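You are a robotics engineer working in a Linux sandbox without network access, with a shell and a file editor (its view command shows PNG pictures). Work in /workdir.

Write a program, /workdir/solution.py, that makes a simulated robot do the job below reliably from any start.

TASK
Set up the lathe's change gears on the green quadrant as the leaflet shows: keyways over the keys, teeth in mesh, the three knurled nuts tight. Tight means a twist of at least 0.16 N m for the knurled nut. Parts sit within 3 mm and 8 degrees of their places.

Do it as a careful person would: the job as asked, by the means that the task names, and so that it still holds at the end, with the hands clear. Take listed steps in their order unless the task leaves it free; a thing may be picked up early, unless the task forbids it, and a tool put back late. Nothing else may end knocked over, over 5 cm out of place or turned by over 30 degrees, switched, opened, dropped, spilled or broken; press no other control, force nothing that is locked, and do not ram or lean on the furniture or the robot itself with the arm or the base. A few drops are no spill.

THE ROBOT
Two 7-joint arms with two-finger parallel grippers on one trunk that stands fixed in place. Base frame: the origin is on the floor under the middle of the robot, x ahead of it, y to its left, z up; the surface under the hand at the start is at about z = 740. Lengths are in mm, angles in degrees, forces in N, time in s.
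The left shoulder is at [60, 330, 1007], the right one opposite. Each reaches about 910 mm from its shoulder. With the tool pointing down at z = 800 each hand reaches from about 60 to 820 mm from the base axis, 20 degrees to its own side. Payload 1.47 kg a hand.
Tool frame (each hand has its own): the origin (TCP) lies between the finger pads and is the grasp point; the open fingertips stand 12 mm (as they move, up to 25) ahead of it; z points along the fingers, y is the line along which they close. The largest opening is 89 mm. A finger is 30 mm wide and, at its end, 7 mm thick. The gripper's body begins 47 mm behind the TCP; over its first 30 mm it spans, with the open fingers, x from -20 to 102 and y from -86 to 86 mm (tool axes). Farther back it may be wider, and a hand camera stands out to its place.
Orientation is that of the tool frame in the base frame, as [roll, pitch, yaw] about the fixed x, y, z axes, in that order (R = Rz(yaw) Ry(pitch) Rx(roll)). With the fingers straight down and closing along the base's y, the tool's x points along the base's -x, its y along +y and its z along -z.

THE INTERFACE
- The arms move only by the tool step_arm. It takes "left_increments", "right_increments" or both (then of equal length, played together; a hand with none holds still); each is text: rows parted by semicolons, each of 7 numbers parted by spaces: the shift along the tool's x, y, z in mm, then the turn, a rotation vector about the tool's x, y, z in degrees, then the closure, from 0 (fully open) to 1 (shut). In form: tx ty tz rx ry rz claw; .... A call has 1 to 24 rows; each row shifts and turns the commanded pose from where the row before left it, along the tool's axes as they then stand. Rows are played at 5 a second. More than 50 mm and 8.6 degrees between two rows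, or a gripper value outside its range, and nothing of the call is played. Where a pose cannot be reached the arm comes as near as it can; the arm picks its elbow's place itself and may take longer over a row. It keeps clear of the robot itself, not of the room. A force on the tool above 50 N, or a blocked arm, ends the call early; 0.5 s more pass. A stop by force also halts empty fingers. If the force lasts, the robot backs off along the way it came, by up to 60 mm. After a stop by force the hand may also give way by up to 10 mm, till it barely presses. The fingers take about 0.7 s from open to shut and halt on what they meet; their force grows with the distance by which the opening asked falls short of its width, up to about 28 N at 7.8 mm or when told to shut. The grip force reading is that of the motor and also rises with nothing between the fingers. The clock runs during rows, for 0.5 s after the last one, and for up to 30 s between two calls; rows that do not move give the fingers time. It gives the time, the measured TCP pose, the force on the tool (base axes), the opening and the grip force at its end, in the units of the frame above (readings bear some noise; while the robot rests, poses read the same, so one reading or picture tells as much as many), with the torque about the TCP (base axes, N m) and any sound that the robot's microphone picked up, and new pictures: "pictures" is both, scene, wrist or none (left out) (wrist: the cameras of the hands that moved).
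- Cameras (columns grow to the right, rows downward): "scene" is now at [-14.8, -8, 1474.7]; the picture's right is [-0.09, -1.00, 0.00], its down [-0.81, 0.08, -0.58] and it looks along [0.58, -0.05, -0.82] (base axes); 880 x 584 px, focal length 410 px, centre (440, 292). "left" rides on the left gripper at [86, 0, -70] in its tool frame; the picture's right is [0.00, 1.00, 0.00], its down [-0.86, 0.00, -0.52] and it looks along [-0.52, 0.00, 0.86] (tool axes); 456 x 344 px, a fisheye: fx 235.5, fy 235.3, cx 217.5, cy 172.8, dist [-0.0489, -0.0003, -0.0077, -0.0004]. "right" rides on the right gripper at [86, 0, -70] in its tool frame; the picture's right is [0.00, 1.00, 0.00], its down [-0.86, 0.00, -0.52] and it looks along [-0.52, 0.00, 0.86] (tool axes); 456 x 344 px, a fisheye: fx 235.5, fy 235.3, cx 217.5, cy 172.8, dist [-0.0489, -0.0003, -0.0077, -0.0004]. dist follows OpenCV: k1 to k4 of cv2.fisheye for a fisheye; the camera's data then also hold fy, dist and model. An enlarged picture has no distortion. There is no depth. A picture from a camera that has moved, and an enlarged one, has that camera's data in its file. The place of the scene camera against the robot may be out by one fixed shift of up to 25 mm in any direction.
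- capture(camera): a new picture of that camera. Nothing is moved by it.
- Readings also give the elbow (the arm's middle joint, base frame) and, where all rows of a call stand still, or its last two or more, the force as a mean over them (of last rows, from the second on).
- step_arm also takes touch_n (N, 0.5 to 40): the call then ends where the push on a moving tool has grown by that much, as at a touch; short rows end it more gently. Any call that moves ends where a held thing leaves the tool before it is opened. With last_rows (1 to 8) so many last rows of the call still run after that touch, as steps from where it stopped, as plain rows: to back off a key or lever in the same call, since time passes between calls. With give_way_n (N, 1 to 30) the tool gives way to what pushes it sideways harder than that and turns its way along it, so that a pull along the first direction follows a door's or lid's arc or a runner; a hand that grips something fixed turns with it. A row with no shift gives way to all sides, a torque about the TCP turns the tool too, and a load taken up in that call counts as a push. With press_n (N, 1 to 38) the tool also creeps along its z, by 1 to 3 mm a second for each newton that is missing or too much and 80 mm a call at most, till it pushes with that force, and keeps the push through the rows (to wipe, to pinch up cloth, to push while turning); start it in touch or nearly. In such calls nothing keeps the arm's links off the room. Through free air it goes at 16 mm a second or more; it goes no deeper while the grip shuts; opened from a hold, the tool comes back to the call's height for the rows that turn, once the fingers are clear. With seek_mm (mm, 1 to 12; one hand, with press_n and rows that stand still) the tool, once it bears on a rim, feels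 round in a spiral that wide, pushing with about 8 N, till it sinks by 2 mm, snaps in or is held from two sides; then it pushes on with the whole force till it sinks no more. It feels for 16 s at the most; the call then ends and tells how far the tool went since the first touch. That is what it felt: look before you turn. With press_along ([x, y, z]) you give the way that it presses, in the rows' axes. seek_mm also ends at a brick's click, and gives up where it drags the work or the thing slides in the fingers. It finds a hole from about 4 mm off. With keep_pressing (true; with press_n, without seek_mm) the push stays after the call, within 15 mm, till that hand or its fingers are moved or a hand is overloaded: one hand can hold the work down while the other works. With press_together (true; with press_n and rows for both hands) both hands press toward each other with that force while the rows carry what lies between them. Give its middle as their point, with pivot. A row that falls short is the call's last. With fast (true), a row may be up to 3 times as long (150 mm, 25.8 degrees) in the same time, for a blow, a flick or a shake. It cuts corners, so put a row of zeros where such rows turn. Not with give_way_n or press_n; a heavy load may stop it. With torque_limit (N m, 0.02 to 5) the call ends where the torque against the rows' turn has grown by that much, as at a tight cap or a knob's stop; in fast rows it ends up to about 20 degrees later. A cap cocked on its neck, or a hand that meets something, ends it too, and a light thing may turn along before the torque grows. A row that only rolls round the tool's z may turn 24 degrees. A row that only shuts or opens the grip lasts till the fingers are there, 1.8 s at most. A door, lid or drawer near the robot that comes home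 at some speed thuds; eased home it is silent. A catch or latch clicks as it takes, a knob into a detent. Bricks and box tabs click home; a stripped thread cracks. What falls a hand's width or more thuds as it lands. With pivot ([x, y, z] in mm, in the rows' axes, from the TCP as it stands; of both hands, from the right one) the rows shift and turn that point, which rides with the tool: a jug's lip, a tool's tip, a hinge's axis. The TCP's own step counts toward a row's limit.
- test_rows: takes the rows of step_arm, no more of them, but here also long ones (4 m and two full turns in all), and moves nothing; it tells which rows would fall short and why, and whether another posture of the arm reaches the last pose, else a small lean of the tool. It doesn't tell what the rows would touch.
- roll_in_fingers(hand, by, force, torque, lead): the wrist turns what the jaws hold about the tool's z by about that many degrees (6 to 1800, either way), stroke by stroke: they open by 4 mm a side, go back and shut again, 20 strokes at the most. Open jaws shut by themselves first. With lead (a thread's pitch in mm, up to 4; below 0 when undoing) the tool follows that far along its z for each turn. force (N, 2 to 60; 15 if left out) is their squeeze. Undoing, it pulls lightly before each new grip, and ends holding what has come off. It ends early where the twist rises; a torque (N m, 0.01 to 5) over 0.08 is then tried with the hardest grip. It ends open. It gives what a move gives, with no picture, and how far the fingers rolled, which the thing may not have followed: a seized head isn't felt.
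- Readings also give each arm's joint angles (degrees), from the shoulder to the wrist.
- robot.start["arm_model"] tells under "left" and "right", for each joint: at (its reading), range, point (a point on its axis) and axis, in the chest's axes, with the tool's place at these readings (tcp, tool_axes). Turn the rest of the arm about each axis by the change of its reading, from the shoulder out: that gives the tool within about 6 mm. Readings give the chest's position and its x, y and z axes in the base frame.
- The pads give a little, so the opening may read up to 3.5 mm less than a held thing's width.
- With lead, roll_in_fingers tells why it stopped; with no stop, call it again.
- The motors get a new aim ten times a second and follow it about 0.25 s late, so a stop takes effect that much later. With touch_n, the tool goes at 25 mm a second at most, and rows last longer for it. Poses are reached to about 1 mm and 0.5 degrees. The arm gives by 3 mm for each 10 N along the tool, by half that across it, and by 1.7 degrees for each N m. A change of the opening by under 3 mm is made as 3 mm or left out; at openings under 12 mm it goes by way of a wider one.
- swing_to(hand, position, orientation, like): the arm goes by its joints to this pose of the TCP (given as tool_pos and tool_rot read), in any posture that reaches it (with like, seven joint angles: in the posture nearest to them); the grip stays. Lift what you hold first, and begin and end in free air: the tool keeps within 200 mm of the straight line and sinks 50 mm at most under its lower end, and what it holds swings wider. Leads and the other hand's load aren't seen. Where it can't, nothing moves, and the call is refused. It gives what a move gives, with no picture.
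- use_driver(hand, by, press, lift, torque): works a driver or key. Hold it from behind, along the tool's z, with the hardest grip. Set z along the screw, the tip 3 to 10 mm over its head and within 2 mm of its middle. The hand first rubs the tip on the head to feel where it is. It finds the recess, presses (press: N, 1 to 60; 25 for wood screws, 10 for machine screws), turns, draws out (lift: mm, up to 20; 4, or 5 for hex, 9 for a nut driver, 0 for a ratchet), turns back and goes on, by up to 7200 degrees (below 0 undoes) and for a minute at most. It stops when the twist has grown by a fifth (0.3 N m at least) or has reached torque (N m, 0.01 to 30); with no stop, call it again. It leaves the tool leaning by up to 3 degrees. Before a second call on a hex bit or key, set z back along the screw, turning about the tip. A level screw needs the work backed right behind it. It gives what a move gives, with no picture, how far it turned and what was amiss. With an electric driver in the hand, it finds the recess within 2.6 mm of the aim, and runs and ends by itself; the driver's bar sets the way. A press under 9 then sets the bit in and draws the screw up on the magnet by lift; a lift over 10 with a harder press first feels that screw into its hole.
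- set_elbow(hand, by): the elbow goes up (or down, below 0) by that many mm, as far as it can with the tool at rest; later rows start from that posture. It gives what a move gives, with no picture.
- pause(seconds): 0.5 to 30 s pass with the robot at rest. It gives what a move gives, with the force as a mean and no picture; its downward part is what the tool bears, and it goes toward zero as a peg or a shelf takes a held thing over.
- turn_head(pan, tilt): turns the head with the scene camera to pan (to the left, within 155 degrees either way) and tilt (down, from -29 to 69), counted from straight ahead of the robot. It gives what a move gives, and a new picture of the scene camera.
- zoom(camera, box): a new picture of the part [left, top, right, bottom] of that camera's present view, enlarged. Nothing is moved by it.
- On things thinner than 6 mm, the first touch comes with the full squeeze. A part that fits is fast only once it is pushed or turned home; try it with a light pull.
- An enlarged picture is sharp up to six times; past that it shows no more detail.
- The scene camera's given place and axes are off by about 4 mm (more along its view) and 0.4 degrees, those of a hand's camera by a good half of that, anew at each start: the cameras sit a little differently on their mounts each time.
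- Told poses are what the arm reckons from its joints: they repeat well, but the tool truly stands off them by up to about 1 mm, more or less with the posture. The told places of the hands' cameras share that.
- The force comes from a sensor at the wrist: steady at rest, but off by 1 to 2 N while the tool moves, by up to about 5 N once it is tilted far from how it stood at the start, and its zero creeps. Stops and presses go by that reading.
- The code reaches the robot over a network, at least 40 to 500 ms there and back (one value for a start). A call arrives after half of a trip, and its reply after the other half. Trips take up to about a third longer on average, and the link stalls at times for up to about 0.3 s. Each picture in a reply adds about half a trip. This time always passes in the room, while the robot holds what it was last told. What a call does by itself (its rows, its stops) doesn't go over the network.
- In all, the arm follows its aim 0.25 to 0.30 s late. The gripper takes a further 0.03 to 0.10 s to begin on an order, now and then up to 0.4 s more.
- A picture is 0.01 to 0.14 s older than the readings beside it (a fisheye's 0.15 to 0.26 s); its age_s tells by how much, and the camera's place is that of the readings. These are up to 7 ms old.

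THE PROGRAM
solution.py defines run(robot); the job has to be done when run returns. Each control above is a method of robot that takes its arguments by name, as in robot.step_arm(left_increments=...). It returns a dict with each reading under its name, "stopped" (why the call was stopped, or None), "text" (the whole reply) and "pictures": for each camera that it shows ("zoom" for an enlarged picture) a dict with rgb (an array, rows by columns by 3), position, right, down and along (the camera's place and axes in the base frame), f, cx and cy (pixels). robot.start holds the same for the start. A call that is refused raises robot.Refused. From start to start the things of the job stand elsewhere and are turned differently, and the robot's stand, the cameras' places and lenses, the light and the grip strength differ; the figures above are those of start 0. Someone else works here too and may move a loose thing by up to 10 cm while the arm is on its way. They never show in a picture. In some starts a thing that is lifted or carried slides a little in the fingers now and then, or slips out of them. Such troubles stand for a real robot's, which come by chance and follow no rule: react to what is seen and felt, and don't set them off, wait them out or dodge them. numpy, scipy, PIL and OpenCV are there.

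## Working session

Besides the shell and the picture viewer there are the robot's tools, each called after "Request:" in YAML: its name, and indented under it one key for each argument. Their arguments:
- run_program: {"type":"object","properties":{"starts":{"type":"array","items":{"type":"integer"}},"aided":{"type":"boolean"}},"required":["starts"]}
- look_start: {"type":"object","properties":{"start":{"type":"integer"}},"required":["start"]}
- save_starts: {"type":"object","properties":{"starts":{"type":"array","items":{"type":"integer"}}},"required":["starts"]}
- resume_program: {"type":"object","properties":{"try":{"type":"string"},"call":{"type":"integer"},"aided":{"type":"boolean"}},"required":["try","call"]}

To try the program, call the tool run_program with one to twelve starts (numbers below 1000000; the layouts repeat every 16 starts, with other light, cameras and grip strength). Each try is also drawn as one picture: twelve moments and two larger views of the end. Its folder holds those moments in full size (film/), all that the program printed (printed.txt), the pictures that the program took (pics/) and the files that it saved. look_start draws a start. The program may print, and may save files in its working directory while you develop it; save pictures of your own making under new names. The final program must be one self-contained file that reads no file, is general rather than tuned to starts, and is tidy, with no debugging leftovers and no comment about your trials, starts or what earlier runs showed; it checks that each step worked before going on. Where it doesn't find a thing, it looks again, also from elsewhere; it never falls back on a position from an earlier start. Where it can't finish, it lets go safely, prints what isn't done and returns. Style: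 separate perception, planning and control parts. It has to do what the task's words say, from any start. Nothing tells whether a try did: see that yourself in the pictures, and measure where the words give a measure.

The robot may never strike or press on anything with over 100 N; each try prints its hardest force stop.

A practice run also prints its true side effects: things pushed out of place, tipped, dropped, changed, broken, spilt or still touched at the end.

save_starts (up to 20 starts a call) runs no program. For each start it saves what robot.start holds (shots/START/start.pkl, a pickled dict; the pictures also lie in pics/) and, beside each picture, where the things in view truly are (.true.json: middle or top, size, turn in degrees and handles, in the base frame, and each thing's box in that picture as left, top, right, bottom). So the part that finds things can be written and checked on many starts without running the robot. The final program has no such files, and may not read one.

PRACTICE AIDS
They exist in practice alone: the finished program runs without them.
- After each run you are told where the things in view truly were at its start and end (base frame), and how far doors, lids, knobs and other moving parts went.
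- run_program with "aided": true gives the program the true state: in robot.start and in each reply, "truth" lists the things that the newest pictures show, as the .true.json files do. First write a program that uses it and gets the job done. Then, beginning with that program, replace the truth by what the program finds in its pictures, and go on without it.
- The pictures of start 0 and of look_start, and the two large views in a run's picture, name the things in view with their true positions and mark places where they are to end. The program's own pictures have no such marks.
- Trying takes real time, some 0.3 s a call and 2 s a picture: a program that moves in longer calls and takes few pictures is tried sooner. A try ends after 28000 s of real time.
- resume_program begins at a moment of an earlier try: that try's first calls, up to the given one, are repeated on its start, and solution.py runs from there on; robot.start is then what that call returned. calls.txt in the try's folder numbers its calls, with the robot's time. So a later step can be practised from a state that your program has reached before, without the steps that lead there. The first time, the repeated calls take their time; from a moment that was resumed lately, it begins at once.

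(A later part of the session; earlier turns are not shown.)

```bash
cd /workdir; ls; ls src; wc -l src/*.py; cat src/a_head.py src/b_measures.py src/c_geometry.py
```

```text
__pycache__
collect1.py
data.py
dev.py
lib.py
mos.py
my
pics
pk.py
runs
shapes0.py
sheet.py
shots
solution.py
src
start0
t1.py
t2.py
t3.py
t4.py
t5.py
t6.py
t7.py
t8.py
t9.py
tr.py
a_head.py
b_measures.py
c_geometry.py
d_fit.py
e_shapes.py
f_bench.py
h_chain.py
   15 src/a_head.py
   26 src/b_measures.py
   87 src/c_geometry.py
  258 src/d_fit.py
   96 src/e_shapes.py
  220 src/f_bench.py
   53 src/h_chain.py
  755 total
"""Sets up the lathe's change gears on the quadrant, as the leaflet shows.

The file has five parts: measures, geometry, perception, planning and control.
Lengths are in mm, angles in degrees, forces in N; places are in the robot's base frame.
"""
import itertools
import math
from dataclasses import dataclass, field
from functools import cached_property

import cv2
import numpy as np
from scipy import ndimage, optimize
from scipy.spatial.transform import Rotation

# ======================================================================================================
# Measures of the kit and of the robot
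# ======================================================================================================

TABLE, BOARD_TOP, PEG_SEAT, QUADRANT_TOP, STUD_TOP = 740.0, 754.0, 761.0, 768.0, 800.0

# The board's own frame: the origin in the middle of its top, x to the front, y toward the FEED end.
BOARD_HALF = (100.0, 255.0)
QUADRANT_MIDDLE, QUADRANT_HALF, FRAME_HALF = (25.0, 0.0), (24.0, 85.0), (34.0, 95.0)
STUD_SPOTS = ((25.0, -43.2), (25.0, 0.0), (25.0, 44.3))
WASHER_SPOT = (25.0, -74.0)
GEAR_PEGS = ((-40, -205), (-45, -115), (-62, -35), (-62, 35), (-45, 125), (-40, 205))
SMALL_PEGS = ((55, -225), (55, -173), (55, -121), (55, 122), (55, 176), (55, 230))
LEAFLET_SLOPE, LEAFLET_HEIGHT = 2.1, 270.0
WOOD_COLOUR, TABLE_COLOUR = (200, 168, 118), (98, 121, 100)

DRAWN_KEYS = (0.0, 0.0, 7.5)  # how far the leaflet turns each key from the front, so that the teeth mesh
THREAD_PITCH, TIGHT_TORQUE, TIGHTENING_TORQUE = 1.25, 0.16, 0.24

FULL_OPENING, FINGER_HALF_WIDTH = 88.8, 15.0


def fingertip(opening):
    """How far the fingertips stand ahead of the tool's origin."""
    return float(np.interp(opening, [0, 18, 31, 44, 62, FULL_OPENING], [24.0, 24.9, 24.7, 23.5, 20.5, 12.2]))


# ======================================================================================================
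# Geometry
# ======================================================================================================

X, Y, Z = np.eye(3)


def unit(v):
    return v / (np.linalg.norm(v, axis=-1, keepdims=True) + 1e-12)


def wrap(angle, period=360.0):
    return (angle + period / 2) % period - period / 2


def turn(axis, angle):
    """The rotation by an angle about a unit axis."""
    a = math.radians(angle)
    k = np.array([[0, -axis[2], axis[1]], [axis[2], 0, -axis[0]], [-axis[1], axis[0], 0]])
    return np.eye(3) + math.sin(a) * k + (1 - math.cos(a)) * k @ k


def turn_vector(rot):
    return Rotation.from_matrix(rot).as_rotvec(degrees=True)


def turn_by(vector):
    return Rotation.from_rotvec(vector, degrees=True).as_matrix()


def turn_onto(a, b):
    """The shortest rotation that takes the unit vector a to b."""
    axis = np.cross(a, b)
    if np.linalg.norm(axis) < 1e-9:
        axis = np.cross(a, X if abs(a[0]) < 0.9 else Y)
    return turn(unit(axis), angle_between(a, b))


def angle_between(a, b):
    return math.degrees(math.acos(np.clip(a @ b, -1, 1)))


def bearing(v):
    return math.degrees(math.atan2(v[1], v[0]))


def level(angle):
    """The level unit vector of that bearing."""
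    return turn(Z, angle)[:, 0]


@dataclass
class Pose:
    p: np.ndarray
    R: np.ndarray = field(default_factory=lambda: np.eye(3))

    def __matmul__(self, other):
        return Pose(self.p + self.R @ other.p, self.R @ other.R)

    def inverse(self):
        return Pose(-self.R.T @ self.p, self.R.T)

    def apply(self, points):
        return np.asarray(points, float) @ self.R.T + self.p

    def local(self, points):
        return (np.asarray(points, float) - self.p) @ self.R

    def shifted(self, by):
        return Pose(self.p + by, self.R)

    def turned(self, rot, about):
        return Pose(about + rot @ (self.p - about), rot @ self.R)

    @property
    def axis(self):
        return self.R[:, 2]

    @property
    def tilt(self):
        return angle_between(self.axis, Z)

    @property
    def heading(self):
        """The bearing of the x axis: of a part's key or keyway, or of a hand's camera."""
        return bearing(turn_onto(self.axis, math.copysign(1, self.axis[2]) * Z) @ self.R[:, 0])
```

```bash
cd /workdir; cat src/d_fit.py src/e_shapes.py
```

```text
# ======================================================================================================
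# Perception: pictures, shapes, and the fit of a shape to the edges in pictures
# ======================================================================================================

class View:
    """A picture without distortion, and the place of its camera (x right, y down, z along the view)."""

    def __init__(self, rgb, camera, f, centre, screens=()):
        self.rgb, self.camera, self.f, self.centre = rgb, camera, f, np.array(centre, float)
        self.screens = list(screens)  # (pose, half sizes) of boxes that hide what is behind them
        self.fields = {}

    @classmethod
    def of(cls, picture, camera=None, screens=()):
        return cls(picture["rgb"], camera or told_camera(picture), picture["f"],
                   (picture["cx"] - 0.5, picture["cy"] - 0.5), screens)

    @cached_property
    def smooth(self):
        return cv2.GaussianBlur(np.sqrt(self.rgb.astype(np.float32) + 8), (0, 0), 1.0)

    def around(self, point, radius):
        """The part of the picture that shows a ball of that radius."""
        half, size = radius * self.scale(point), np.array(self.rgb.shape[1::-1])
        left, top = np.clip(self.project(point) - half, 0, size - 8).astype(int)
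        crop = self.rgb[top:top + int(2 * half) + 8, left:left + int(2 * half) + 8]
        return View(crop, self.camera, self.f, self.centre - [left, top], self.screens)

    def project(self, points):
        q = self.camera.local(points)
        return self.centre + self.f * q[..., :2] / np.maximum(q[..., 2:], 1.0)

    def on_plane(self, pixels, z):
        """Where the rays through these pixels meet the level plane at height z."""
        q = (np.asarray(pixels, float) - self.centre) / self.f
        rays = np.concatenate([q, np.ones_like(q[..., :1])], -1) @ self.camera.R.T
        return self.camera.p + rays * ((z - self.camera.p[2]) / rays[..., 2:])

    def scale(self, point):
        """Pixels to the millimetre at that point."""
        return self.f / self.camera.local(point)[2]

    def inside(self, pixels, margin=2):
        height, width = self.rgb.shape[:2]
        return np.all((pixels > margin) & (pixels < [width - 1 - margin, height - 1 - margin]), -1)

    def sample(self, pixels, image=None):
        pixels = np.asarray(pixels, np.float32)
        return cv2.remap(self.rgb if image is None else image, pixels[..., 0], pixels[..., 1],
                         cv2.INTER_LINEAR, borderMode=cv2.BORDER_REPLICATE)

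    def edge_field(self, shrink):
        """The shrunken picture's edges as complex numbers: twice their direction, and a size of 0 to 1."""
        if shrink not in self.fields:
            small = cv2.resize(self.smooth, None, fx=1 / shrink, fy=1 / shrink, interpolation=cv2.INTER_AREA)
            small = cv2.GaussianBlur(small, (0, 0), 0.6)
            g = (cv2.Sobel(small, -1, 1, 0) + 1j * cv2.Sobel(small, -1, 0, 1)) / 8
            power = (abs(g) ** 2).sum(2)
            around = cv2.GaussianBlur(power, (0, 0), 2.0)
            self.fields[shrink] = ((g * g).sum(2) / (power + 0.5 * around + EDGE_FLOOR ** 2)).astype(np.complex64)
        return self.fields[shrink]


EDGE_FLOOR = 0.2  # the colour slope (roots of grey values a pixel) that counts as half an edge


def told_camera(picture):
    axes = np.array([picture["right"], picture["down"], picture["along"]], float).T
    return Pose(np.array(picture["position"], float), Rotation.from_matrix(axes).as_matrix())


def slab(start, ray, low, high):
    """The stretch of each ray that lies between two planes."""
    ray = np.where(abs(ray) < 1e-9, 1e-9, ray)
    a, b = (low - start) / ray, (high - start) / ray
    return np.minimum(a, b), np.maximum(a, b)


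def tube(start, ray, radius):
    """The stretch of each ray that lies within a radius of the z axis."""
    a = (ray[:, :2] ** 2).sum(1) + 1e-12
    b = (start[:, :2] * ray[:, :2]).sum(1) / a
    square = b * b - ((start[:, :2] ** 2).sum(1) - radius ** 2) / a
    half = np.sign(square) * np.sqrt(abs(square))
    return -b - half, -b + half


def behind_box(points, eye, centre, half):
    near, far = slab(points - centre, eye - points, -half, half)
    return np.maximum(near.max(1), 0) < np.minimum(far.min(1), 1)


class Shape:
    """A part turned about its z axis, foot at z = 0, key or keyway toward +x.

    solids: (outer radius, bore radius, bottom, top); rings: (radius, height) of its circular edges;
    lines: the ends of its straight edges; blocks: (centre, half sizes) of what stands out from it.
    """
    SPACING, SKIN = 0.9, 0.2

    def __init__(self, solids, rings, lines=(), blocks=(), smooth=True):
        self.solids, self.smooth = solids, smooth
        self.blocks = [(np.array(c, float), np.array(h, float)) for c, h in blocks]
        self.height = max([s[3] for s in solids], default=0.0)
        self.radius = max([s[0] for s in solids] + [math.hypot(*end[:2]) for line in lines for end in line])
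        self.middle = Z * self.height / 2
        points, tangents, round_ = [], [], []
        for radius, z in rings:
            a = np.linspace(0, 2 * math.pi, int(2 * math.pi * radius / self.SPACING), endpoint=False)
            points += list(np.c_[radius * np.cos(a), radius * np.sin(a), 0 * a + z])
            tangents += list(np.c_[-np.sin(a), np.cos(a), 0 * a])
            round_ += [True] * len(a)
        for a, b in np.array(lines, float).reshape(-1, 2, 3):
            n = max(3, int(np.linalg.norm(b - a) / self.SPACING))
            points += list(a + np.outer((np.arange(n) + 0.5) / n, b - a))
            tangents += [unit(b - a)] * n
            round_ += [False] * n
        self.points, self.tangents, self.round = np.array(points), np.array(tangents), np.array(round_)

    def depth(self, rot):
        """How far the part, so turned, reaches below its middle."""
        sine = math.hypot(*rot[:2, 2])
        return max(s[0] * sine - (z - self.height / 2) * rot[2, 2] for s in self.solids for z in s[2:])

    def centred(self, middle, rot):
        return Pose(middle - rot @ self.middle, rot)

    def limbs(self, eye):
        """Points on the outlines of the part's cylinders, as seen from the eye."""
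        points, distance, toward = [np.zeros((0, 3))], math.hypot(*eye[:2]), math.atan2(eye[1], eye[0])
        for radius, _, bottom, top in self.solids if self.smooth else ():
            if distance > 1.5 * radius:
                z = np.arange(bottom + 0.4, top, self.SPACING / max(0.3, distance / np.linalg.norm(eye)))
                for a in toward + math.acos(radius / distance) * np.array([1, -1]):
                    points.append(np.c_[0 * z + radius * math.cos(a), 0 * z + radius * math.sin(a), z])
        return np.concatenate(points)

    def hides(self, points, eye):
        """Which of these points the part hides from the eye (both in the part's own frame)."""
        rays, hidden = eye - points, np.zeros(len(points), bool)
        for radius, bore, bottom, top in self.solids:
            z0, z1 = slab(points[:, 2], rays[:, 2], bottom + self.SKIN, top - self.SKIN)
            r0, r1 = tube(points, rays, radius - self.SKIN)
            h0, h1 = tube(points, rays, bore + self.SKIN)
            near, far = np.maximum(np.maximum(z0, r0), 0), np.minimum(z1, r1)
            hidden |= (near < far) & ~((h0 <= near) & (far <= h1))
        for centre, half in self.blocks:
            hidden |= behind_box(points, eye, centre, half - self.SKIN)
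        return hidden

    def edges(self, pose, view, which="all", others=()):
        """The edges that the view shows: their points, pixels, and normals in the picture."""
        eye = pose.local(view.camera.p)
        keep = {"all": slice(None), "round": self.round, "lines": ~self.round}[which]
        limbs = self.limbs(eye) if which != "lines" else np.zeros((0, 3))
        points = np.concatenate([self.points[keep], limbs])
        tangents = np.concatenate([self.tangents[keep], np.tile(Z, (len(limbs), 1))])
        seen = ~self.hides(points, eye) & (abs((tangents * unit(eye - points)).sum(1)) < 0.97)
        points, tangents = pose.apply(points[seen]), tangents[seen] @ pose.R.T
        pixels = view.project(points)
        seen = view.inside(pixels)
        for box, half in view.screens:
            seen &= ~behind_box(box.local(points), box.local(view.camera.p), 0, half)
        for shape, at in others:
            seen &= ~shape.hides(at.local(points), at.local(view.camera.p))
        along = unit(view.project(points + 0.1 * tangents) - pixels)
        return points[seen], pixels[seen], np.c_[-along[:, 1], along[:, 0]][seen]


def feel_edges(view, pixels, normals, spread):
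    """For each edge point: how far along its normal the picture's edge lies, how sure that is, how well it fits."""
    reach = int(min(3 * spread, 24)) + 2
    steps = np.arange(-reach - 1, reach + 2, dtype=np.float32)
    line = pixels[:, None] + steps[:, None] * normals[:, None]
    side = 1.5 * np.c_[normals[:, 1], -normals[:, 0]][:, None]
    left, middle, right = (view.sample(line + k * side, view.smooth) for k in (-1, 0, 1))
    colours = (left + middle + right) / 3
    across = (((colours[:, 2:] - colours[:, :-2]) / 2) ** 2).sum(2)
    along = (((right - left)[:, 1:-1] / 3) ** 2).sum(2)
    slope = np.sqrt(across)
    a, b, c = slope[:, :-2], slope[:, 1:-1], slope[:, 2:]
    peak = (b > a) & (b >= c)
    offsets = steps[2:-2] + np.where(peak, 0.5 * (a - c) / np.minimum(a - 2 * b + c, -1e-6), 0)
    strength = peak * (across / (across + 6 * along + EDGE_FLOOR ** 2))[:, 1:-1]
    weights = strength * np.exp(-0.5 * (offsets / spread) ** 2)
    total = weights.sum(1)
    return (weights * offsets).sum(1) / (total + 1e-9), total / (total + 0.25), weights.max(1)


@dataclass
class Fit:
    pose: Pose
    quality: float   # the share of the shape's edges that the pictures show
    evidence: float  # edges shown less edges missed: for choosing between poses


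def assess(shape, pose, views, which="all", others=(), tolerance=0.25):
    marks = [np.zeros(0)]
    for view in views:
        _, pixels, normals = shape.edges(pose, view, which, others)
        if len(pixels):
            marks.append(feel_edges(view, pixels, normals, max(tolerance * view.scale(pose.p), 0.8))[2])
    marks = np.concatenate(marks)
    return Fit(pose, marks.mean() if len(marks) else 0.0, (marks - 0.3).sum() / len(views))


def refine(shape, pose, views, play=(9, 9, 9, 30, 30, 30), which="all", others=(), start=0.8, prior=None):
    """Draws the shape onto the pictures' edges. play: how far off the prior pose may be, in mm and degrees."""
    prior, stiffness = prior or pose, 1 / np.array(play, float) ** 2
    for spread in np.geomspace(start, 0.16, 9):
        middle = pose.apply(shape.middle)
        off = np.r_[middle - prior.apply(shape.middle), turn_vector(pose.R @ prior.R.T)]
        lhs, rhs = np.diag(stiffness), -stiffness * off
        for view in views:
            points, pixels, normals = shape.edges(pose, view, which, others)
            if len(points) < 4:
                continue
            scale = view.scale(middle)
            offsets, sure, _ = feel_edges(view, pixels, normals, max(spread * scale, 0.8))
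            q = view.camera.local(points)
            slopes = np.c_[normals, -(normals * q[:, :2]).sum(1) / q[:, 2]] * (view.f / q[:, 2:]) @ view.camera.R.T
            rows = np.c_[slopes, np.radians(np.cross(points - middle, slopes))]
            weights = sure / (0.5 * scale) ** 2
            lhs, rhs = lhs + rows.T @ (rows * weights[:, None]), rhs + rows.T @ (weights * offsets)
        step = np.linalg.solve(lhs, rhs)
        pose = pose.turned(turn_by(step[3:]), middle).shifted(step[:3])
    return assess(shape, pose, views, which, others)


def search(shape, poses, view, reach, which="round", keep=5, grain=0.5):
    """Slides each pose over the picture by up to reach mm; gives the best few, moved at their own height."""
    shrink = round(max(1.0, view.scale(poses[0].p) * grain), 1)
    field_ = view.edge_field(shrink)
    span = int(reach * view.scale(poses[0].p) / shrink) + 1
    windows = np.lib.stride_tricks.sliding_window_view(np.pad(field_, span + 1), (2 * span + 1, 2 * span + 1))
    found = []
    for pose in poses:
        _, pixels, normals = shape.edges(pose, view, which)
        if len(pixels) < 10:
            continue
        u, v = np.rint((pixels + 0.5) / shrink - 0.5).astype(int).T + 1
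        wanted = ((normals[:, 0] - 1j * normals[:, 1]) ** 2).astype(np.complex64)
        scores = np.tensordot(wanted, windows[v, u], 1).real / len(u) ** 0.75
        row, column = np.unravel_index(scores.argmax(), scores.shape)
        middle = pose.apply(shape.middle)
        moved = view.on_plane(view.project(middle) + shrink * np.array([column - span, row - span]), middle[2])
        found.append((scores.max(), pose.shifted(moved - middle)))
    return [pose for _, pose in sorted(found, key=lambda f: -f[0])[:keep]]


def spin(shape, pose, views, angles, others=(), tolerance=0.3):
    """Turns the shape about its own axis to where its straight edges fit best; gives that pose and its lead."""
    poses = [Pose(pose.p, pose.R @ turn(Z, a)) for a in angles]
    scores = np.array([assess(shape, p, views, "lines", others, tolerance).evidence for p in poses])
    best = scores.argmax()
    rest = scores[abs(wrap(np.array(angles) - angles[best])) > 20]
    return poses[best], scores[best] - (rest.max() if len(rest) else 0.0)


# ======================================================================================================
# Perception: the kit's parts
# ======================================================================================================

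def mirrored(lines):
    return [[(x, side * y, z) for x, y, z in line] for line in lines for side in (1, -1)]


def keyed_ring(solids, rings=(), teeth=()):
    bore = [(9.0, 10), (8.15, 9.15), (9.0, 0), (8.15, 0.85)]
    keyway = mirrored([[(x, y, z), (10.5, 2.3, z)] for x, y in ((8.6, 2.3), (10.5, 0)) for z in (0, 10)])
    return Shape(solids, bore + list(rings), keyway + list(teeth), smooth=not teeth)


def gear_shape(n):
    """A gear of module 2; one tooth stands a quarter turn on from the keyway."""
    tooth = np.array(mirrored([[(n - 2.3, 1.25, 0), (n + 2, 0.05, 0.5)], [(n - 2.3, 1.25, 10), (n + 2, 0.05, 9.5)]]))
    teeth = [line for k in range(n) for line in tooth @ turn(Z, 90 + 360 * k / n).T]
    return keyed_ring([(n + 0.5, 8.15, 1.2, 8.8), (n - 2.8, 9.0, 0, 10)], teeth=teeth)


def board_shape():
    (x, y), thickness = BOARD_HALF, BOARD_TOP - TABLE
    corners = [(x, y), (-x, y), (-x, -y), (x, -y), (x, y)]
    lines = [[(*a, z), (*b, z)] for a, b in zip(corners, corners[1:]) for z in (0, -thickness)]
    return Shape([], [], lines, [((0, 0, -thickness / 2), (x, y, thickness / 2))])


BOARD_SHAPE = board_shape()
STUD_SHAPE = Shape([(5, 0, 0, 22.5), (4, 0, 23.2, 31.1), (2.9, 0, 31.9, 32)], [(2.9, 32), (5, 22.5), (4, 23.3)])
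BUSH_SHAPE = Shape(
    [(11, 5.15, 0, 3), (8, 5.15, 3, 22.6), (7.25, 5.15, 22.6, 24)],
    [(11, 0), (11, 3), (8, 3), (8, 22.6), (7.25, 24), (5.15, 24), (6.15, 0)],
    mirrored([[(10.2, 2, 3), (10.2, 2, 19.9)], [(7.75, 2, 3), (7.75, 2, 19.9)], [(10.2, 2, 19.9), (10.2, 0.35, 23)],
              [(7.75, 2, 19.9), (10.2, 2, 19.9)], [(8, 0.35, 23), (10.2, 0.35, 23)]]),
    [((8.9, 0, 11.4), (1.3, 2, 8.5))])
NUT_SHAPE = Shape([(9.6, 4.5, 0, 5), (12.45, 4.5, 5, 15)],
                  [(12.45, 15), (4.5, 15), (12.45, 5), (9.6, 5), (9.6, 0), (4.9, 0)])
COLLAR_SHAPE = keyed_ring([(12.5, 9.0, 0, 10), (12, 8.15, 0.85, 9.15)], [(12.5, 10), (12.5, 0)])


@dataclass(eq=False)
class Kind:
    name: str
    shape: Shape
    colour: tuple  # the ranges of red over green, of blue over green, and of green
    width: float   # across the surface that the pads take
    band: tuple    # the heights between which that surface runs
    rests: tuple   # the tilts at which it can lie on a table
    teeth: int = 0

    @property
    def is_ring(self):
        """Gears and collars: they have a keyway, and are the same either way up."""
        return self.band == RING_BAND

    def coloured(self, rgb):
        red, green, blue = np.moveaxis(rgb + 1.0, -1, 0)
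        tests = [(low < v) & (v < high) for v, (low, high) in zip((red / green, blue / green, green), self.colour)]
        return np.all(tests, 0)


def gear(name, teeth, colour):
    return Kind(name, gear_shape(teeth), colour, 2 * teeth + 4, RING_BAND, (0,), teeth)


RING_BAND = (0.5, 9.5)
STEEL = ((0.9, 1.14), (0.82, 1.15), (70, 999))
BUSH = Kind("keyed bush", BUSH_SHAPE, ((0.95, 1.6), (0, 0.47), (35, 999)), 16.0, (3, 22.6), (0, 99, 180))
NUT = Kind("knurled nut", NUT_SHAPE, STEEL, 24.8, (5, 15), (0, 58, 90, 180))
COLLAR = Kind("collar", COLLAR_SHAPE, ((2.2, 999), (0, 9), (0, 999)), 25.0, RING_BAND, (0, 90))
STEEL_GEAR = gear("16-tooth steel gear", 16, STEEL)
IRON_GEAR = gear("27-tooth iron gear", 27, ((0.85, 1.3), (0.72, 1.3), (0, 95)))
WHITE_GEAR = gear("20-tooth white gear", 20, ((0.9, 1.14), (0.82, 1.15), (130, 999)))
BLUE_GEAR = gear("24-tooth blue gear", 24, ((0, 0.9), (1.3, 9), (0, 999)))

# The leaflet's steps: the part, its stud (from the SPINDLE end), and the height of its foot there.
STEPS = [(BUSH, 0, 768), (BUSH, 1, 768), (BUSH, 2, 768),
         (STEEL_GEAR, 0, 771), (COLLAR, 2, 771),
         (IRON_GEAR, 1, 771),
         (COLLAR, 0, 781), (WHITE_GEAR, 1, 781),
         (BLUE_GEAR, 2, 781),
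         (NUT, 0, 792), (NUT, 1, 792), (NUT, 2, 792)]


@dataclass(eq=False)
class Part:
    kind: Kind
    pose: Pose
    score: float = 1.0

    @property
    def middle(self):
        return self.pose.apply(self.kind.shape.middle)
```

```bash
cd /workdir; cat src/f_bench.py src/h_chain.py
```

```text
# ======================================================================================================
# Perception: the bench
# ======================================================================================================

MAP_CORNER, MAP_SIZE = np.array([120, -680]), (900, 1280)  # maps have a cell a millimetre, rows along x
MAP_CELLS = np.stack(np.indices(MAP_SIZE, np.float32), -1) + MAP_CORNER.astype(np.float32)


def cell(points):
    index = np.rint(np.asarray(points)[..., :2] - MAP_CORNER).astype(int)
    return np.clip(index[..., 0], 0, MAP_SIZE[0] - 1), np.clip(index[..., 1], 0, MAP_SIZE[1] - 1)


def rim(radius, z=0.0, around=(0, 0)):
    a = np.linspace(0, 2 * math.pi, 20, endpoint=False)
    return np.c_[around[0] + radius * np.cos(a), around[1] + radius * np.sin(a), 0 * a + z]


def rectangle(half, z=0.0, around=(0, 0)):
    return np.array([(around[0] + i * half[0], around[1] + j * half[1], z) for i in (-1, 1) for j in (-1, 1)])


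def raise_to(heights, points):
    """Raises the map under these points' hull to the highest of them."""
    outline = np.c_[cell(points)[::-1]].astype(np.int32)
    left, top, width, height = cv2.boundingRect(outline)
    patch = cv2.fillConvexPoly(np.zeros((height, width), np.float32), cv2.convexHull(outline - np.int32([left, top])),
                               float(points[:, 2].max()))
    window = heights[top:top + height, left:left + width]
    np.maximum(window, patch, out=window)


def orthophoto(view, z):
    """The picture laid onto the map at height z, and which cells it shows."""
    pixels = view.project(np.dstack([MAP_CELLS, np.full(MAP_SIZE, z)]))
    return view.sample(pixels).astype(np.float32), view.inside(pixels)


def greenish(rgb):
    return (rgb[..., 1] > 1.06 * rgb[..., 0]) & (rgb[..., 1] > 0.97 * rgb[..., 2]) & (rgb[..., 1] > 30)


def opened(mask, size):
    return cv2.morphologyEx(mask.astype(np.uint8), cv2.MORPH_OPEN, np.ones((size, size), np.uint8))


def closed(mask, size):
    return cv2.morphologyEx(mask.astype(np.uint8), cv2.MORPH_CLOSE, np.ones((size, size), np.uint8))


def patches(mask, least, most=math.inf):
    """The mask's connected patches with an area in that range, largest first."""
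    count, labels, stats, _ = cv2.connectedComponentsWithStats(mask.astype(np.uint8))
    areas = stats[:, cv2.CC_STAT_AREA]
    return [labels == k for k in sorted(range(1, count), key=lambda k: -areas[k]) if least < areas[k] < most]


def fit_board(view, guess):
    """The board's pose as that camera has it; its height shows the camera's error."""
    for start in (7, 3, 1):
        fit = refine(BOARD_SHAPE, guess, [view], (30, 30, 30, 0.2, 0.2, 5), start=start)
        guess = fit.pose
    return fit


def find_board(view):
    """Finds the board by the green quadrant on it; None if the picture doesn't show it."""
    rgb, shown = orthophoto(view, QUADRANT_TOP - 5)
    fits = []
    for patch in patches(opened(closed(greenish(rgb) & shown, 3), 7), 4000, 16000):
        middle, sides, angle = cv2.minAreaRect(np.argwhere(patch).astype(np.float32))
        if 140 < max(sides) < 200:
            across = angle + (90 if sides[0] > sides[1] else 0)
            for heading in (across, across + 180):
                origin = np.r_[middle + MAP_CORNER, BOARD_TOP] - QUADRANT_MIDDLE[0] * level(heading)
                fits.append(fit_board(view, Pose(origin, turn(Z, heading))))
    best = max(fits, key=lambda fit: fit.quality, default=None)
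    return best.pose if best and best.quality > 0.3 else None


class Bench:
    """What stands where on the table."""

    def __init__(self, board):
        self.board = board
        self.studs = [board @ Pose(np.r_[spot, QUADRANT_TOP - BOARD_TOP]) for spot in STUD_SPOTS]
        self.stacks = [[], [], []]
        self.loose = []
        self.table = np.ones(MAP_SIZE, bool)
        self.clutter = np.zeros(MAP_SIZE, np.float32)

    def shift(self, by):
        self.board = self.board.shifted(by)
        self.studs = [stud.shifted(by) for stud in self.studs]

    def floor(self, point):
        """The height of the surface that a part at this place stands on."""
        spot = self.board.local(point)[:2]
        if np.linalg.norm(spot - np.array(GEAR_PEGS), axis=1).min() < 8:
            return PEG_SEAT
        if np.all(abs(spot - QUADRANT_MIDDLE) < QUADRANT_HALF):
            return QUADRANT_TOP
        return BOARD_TOP if np.all(abs(spot) < BOARD_HALF) else TABLE

    def heights(self, without=None):
        """A map of the top of everything but one loose part."""
        heights = TABLE + self.clutter
        fixed = [rectangle(BOARD_HALF), rectangle(FRAME_HALF, 8, QUADRANT_MIDDLE),
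                 rectangle(QUADRANT_HALF, QUADRANT_TOP - BOARD_TOP, QUADRANT_MIDDLE), rim(10, 19, WASHER_SPOT)]
        fixed += [rim(r, z, peg) for peg in GEAR_PEGS for r, z in ((10, PEG_SEAT - BOARD_TOP), (7, 11))]
        for points in fixed + [rim(4.5, 8, peg) for peg in SMALL_PEGS]:
            raise_to(heights, self.board.apply(points))
        for stud in self.studs:
            raise_to(heights, stud.apply(rim(5, STUD_SHAPE.height)))
        for part in self.loose + sum(self.stacks, []):
            if part is not without:
                for radius, _, bottom, top in part.kind.shape.solids:
                    radius = part.kind.shape.radius if part.kind.teeth else radius
                    raise_to(heights, part.pose.apply(np.r_[rim(radius, bottom), rim(radius, top)]))
        return heights

    def balanced(self, view, z):
        """The orthophoto, with the light's colour taken out, and the cells that it shows."""
        rgb, shown = orthophoto(view, z)
        on_board = np.all(abs(self.board.local(np.dstack([MAP_CELLS, np.zeros(MAP_SIZE)]))[..., :2]) < BOARD_HALF, -1)
        wood = on_board & shown
        known, colour = (wood, WOOD_COLOUR) if wood.sum() > 15000 else (shown & greenish(rgb), TABLE_COLOUR)
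        return rgb * (colour / np.median(rgb[known], 0) if known.any() else 1), shown

    def map_table(self, view):
        """Notes the table's outline, the leaflet and whatever else stands about."""
        rgb, shown = self.balanced(view, TABLE)
        green = opened(greenish(rgb) & shown, 9)
        outline = cv2.convexHull(np.argwhere(sum(patches(green, 15000)))[:, ::-1].astype(np.int32))
        self.table = cv2.fillConvexPoly(np.zeros(MAP_SIZE, np.uint8), outline, 1) > 0
        spots = self.board.local(np.dstack([MAP_CELLS, np.zeros(MAP_SIZE)]))
        other = self.table & (green == 0) & np.any(abs(spots[..., :2]) > np.add(BOARD_HALF, 22), -1)
        self.clutter = leaflet_heights(WHITE_GEAR.coloured(rgb) & (spots[..., 0] < -BOARD_HALF[0]), spots)
        for patch in patches(opened(other & (ndimage.maximum_filter(self.clutter, 15) == 0), 31), 6000):
            inward = cv2.distanceTransform(patch.astype(np.uint8), cv2.DIST_L2, 3)
            self.clutter = np.maximum(self.clutter, patch * np.minimum(10 + 1.3 * inward, 135))


def leaflet_heights(white, spots):
    """The leaflet as a ramp that rises from the near edge of the white patch behind the board."""
    for patch in patches(opened(closed(white, 5), 5), 8000)[:1]:
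        back, side = -spots[patch][:, 0], np.rint(spots[patch][:, 1] / 5) * 5
        columns = np.unique(side)
        edge = np.array([back[side == column].min() for column in columns])
        near = edge < np.median(edge) + 30
        line = optimize.least_squares(lambda c: c[0] + c[1] * columns[near] - edge[near], [np.median(edge), 0],
                                      loss="cauchy").x
        behind = -spots[..., 0] - line[0] - line[1] * spots[..., 1]
        within = (spots[..., 1] > columns[near].min() - 15) & (spots[..., 1] < columns[near].max() + 15)
        return (within * np.clip(LEAFLET_SLOPE * (behind + 2), 0, LEAFLET_HEIGHT)).astype(np.float32)
    return np.zeros(MAP_SIZE, np.float32)


def part_turns(kind, tilts, step):
    """The ways that a part can be turned at those tilts; a gear's teeth count, a key or keyway doesn't."""
    phases = np.arange(3) * 120 / kind.teeth if kind.teeth else [0]
    counts = [max(1, round(360 * math.sin(math.radians(tilt)) / step)) for tilt in tilts]
    return [turn(Z, 360 * k / n) @ turn(Y, tilt) @ turn(Z, phase)
            for tilt, n in zip(tilts, counts) for k in range(n) for phase in phases]


def edges_of(kind):
    """Which edges tell where a part is before the place of its key is known."""
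    return "all" if kind.teeth else "round"


def sight_part(kind, view, pixel, bench):
    """The best fit of a resting part near that pixel of a distant picture."""
    shape = kind.shape
    levels = [z for z in (PEG_SEAT, BOARD_TOP, TABLE) if bench.floor(view.on_plane(pixel, z + shape.height / 2)) == z]
    floor = levels[0] if levels else TABLE
    poses = [shape.centred(view.on_plane(pixel, floor + shape.depth(rot)), rot) for rot in part_turns(kind, kind.rests, 24)]
    near = view.around(poses[0].apply(shape.middle), shape.radius + 30)
    fits = [refine(shape, pose, [near], (4, 4, 0.1, 4, 4, 6), edges_of(kind))
            for pose in search(shape, poses, near, 6 + 0.3 * shape.radius, edges_of(kind), 3)]
    return max(fits, key=lambda fit: fit.evidence, default=None)


def colour_share(kind, rgb, pose, view):
    """How much of the part's place in the balanced orthophoto has the part's colour."""
    middle = view.on_plane(view.project(pose.apply(kind.shape.middle)), BOARD_TOP)
    inner = 11 if kind.teeth else 3
    points = np.concatenate([rim(r, 0, middle) for r in np.linspace(inner, kind.width / 2 - 2, 4)])
    return kind.coloured(rgb[cell(points)]).mean()


def find_parts(view, bench, kinds):
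    """The loose parts of those kinds that a picture of the bench shows, the surest first."""
    rgb, shown = bench.balanced(view, BOARD_TOP)
    searched = (shown & bench.table & (bench.clutter < 30)).astype(np.float32)
    taken = [bench.board.apply(np.r_[WASHER_SPOT, 16])] + [stud.p + 26 * Z for stud in bench.studs]
    taken += [part.middle for part in sum(bench.stacks, [])]
    for point in taken:
        cv2.circle(searched, [int(v) for v in cell(view.on_plane(view.project(point), BOARD_TOP))[::-1]], 13, 0, -1)
    found = []
    for kind in kinds:
        share = cv2.GaussianBlur(kind.coloured(rgb) * searched, (0, 0), 0.55 * kind.shape.radius)
        peaks = np.argwhere((share == ndimage.maximum_filter(share, 21)) & (share > 0.12))
        for peak in sorted(peaks, key=lambda p: -share[tuple(p)])[:14]:
            fit = sight_part(kind, view, view.project(np.r_[peak + MAP_CORNER, BOARD_TOP]), bench)
            if fit:
                score = fit.quality * min(1.0, 0.3 + 1.4 * colour_share(kind, rgb, fit.pose, view))
                found.append(Part(kind, fit.pose, score))
    parts = []
    for part in sorted(found, key=lambda p: -p.score):
        apart = [np.linalg.norm((part.middle - p.middle)[:2]) > 0.7 * (part.kind.shape.radius + p.kind.shape.radius)
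                 for p in parts]
        if all(apart) and part.score > LEAST_SCORE:
            parts.append(part)
    return parts


LEAST_SCORE = 0.12


# ======================================================================================================
# Planning: what the arms reach
# ======================================================================================================

def pointing_down(heading, lean=0.0):
    """The tool's axes with the camera toward that bearing; a lean above 0 raises the camera."""
    return turn(Z, heading) @ np.diag([1.0, -1.0, -1.0]) @ turn(Y, lean)


class Chain:
    """An arm's joints, with the elbow kept above the line from shoulder to wrist."""
    WRIST = 247.0
    FREE = [0, 1, 3, 4, 5, 6]

    def __init__(self, start, side):
        model = start["arm_model"][side]
        chest = Pose(np.array(start["chest position"]), Rotation.from_matrix(np.array(start["chest axes"]).T).as_matrix())
        self.at, self.range = np.array(model["at"]), np.array(model["range"])
        self.points, self.axes = chest.apply(model["point"]), unit(np.array(model["axis"]) @ chest.R.T)
        self.tool = chest @ Pose(np.array(model["tcp"]), Rotation.from_matrix(np.array(model["tool_axes"]).T).as_matrix())

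    def forward(self, joints):
        """The tool's pose, and each joint's point and axis."""
        rot, shift, points, axes = np.eye(3), np.zeros(3), [], []
        for point, axis, angle in zip(self.points, self.axes, joints - self.at):
            points.append(rot @ point + shift)
            axes.append(rot @ axis)
            step = turn(axis, angle)
            shift, rot = shift + rot @ (point - step @ point), rot @ step
        return Pose(shift, rot) @ self.tool, np.array(points), np.array(axes)

    def solve(self, pose, near=None):
        """The joint angles for this pose, or None."""
        if near is None:
            out = pose.p - self.WRIST * pose.axis - self.points[0]
            joints = np.array([bearing(out) * self.axes[0, 2], 10, 0, 100, 0, 70, 0])
            tool, _, axes = self.forward(joints)
            joints[6] = bearing([tool.R[:, 0] @ pose.R[:, 0], np.cross(tool.R[:, 0], pose.R[:, 0]) @ axes[6]])
        else:
            joints = np.array(near, float)
        for _ in range(30):
            tool, points, axes = self.forward(joints)
            miss = np.r_[pose.p - tool.p, 200 * np.radians(turn_vector(pose.R @ tool.R.T))]
            if np.linalg.norm(miss) < 0.5:
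                if near is None:
                    joints[6] = wrap(joints[6])
                return joints
            slopes = np.r_[np.cross(axes, tool.p - points).T, 200 * axes.T][:, self.FREE]
            step = np.degrees(np.linalg.solve(slopes.T @ slopes + 25 * np.eye(6), slopes.T @ miss))
            joints[self.FREE] += step / max(1, abs(step).max() / 20)
        return None
```

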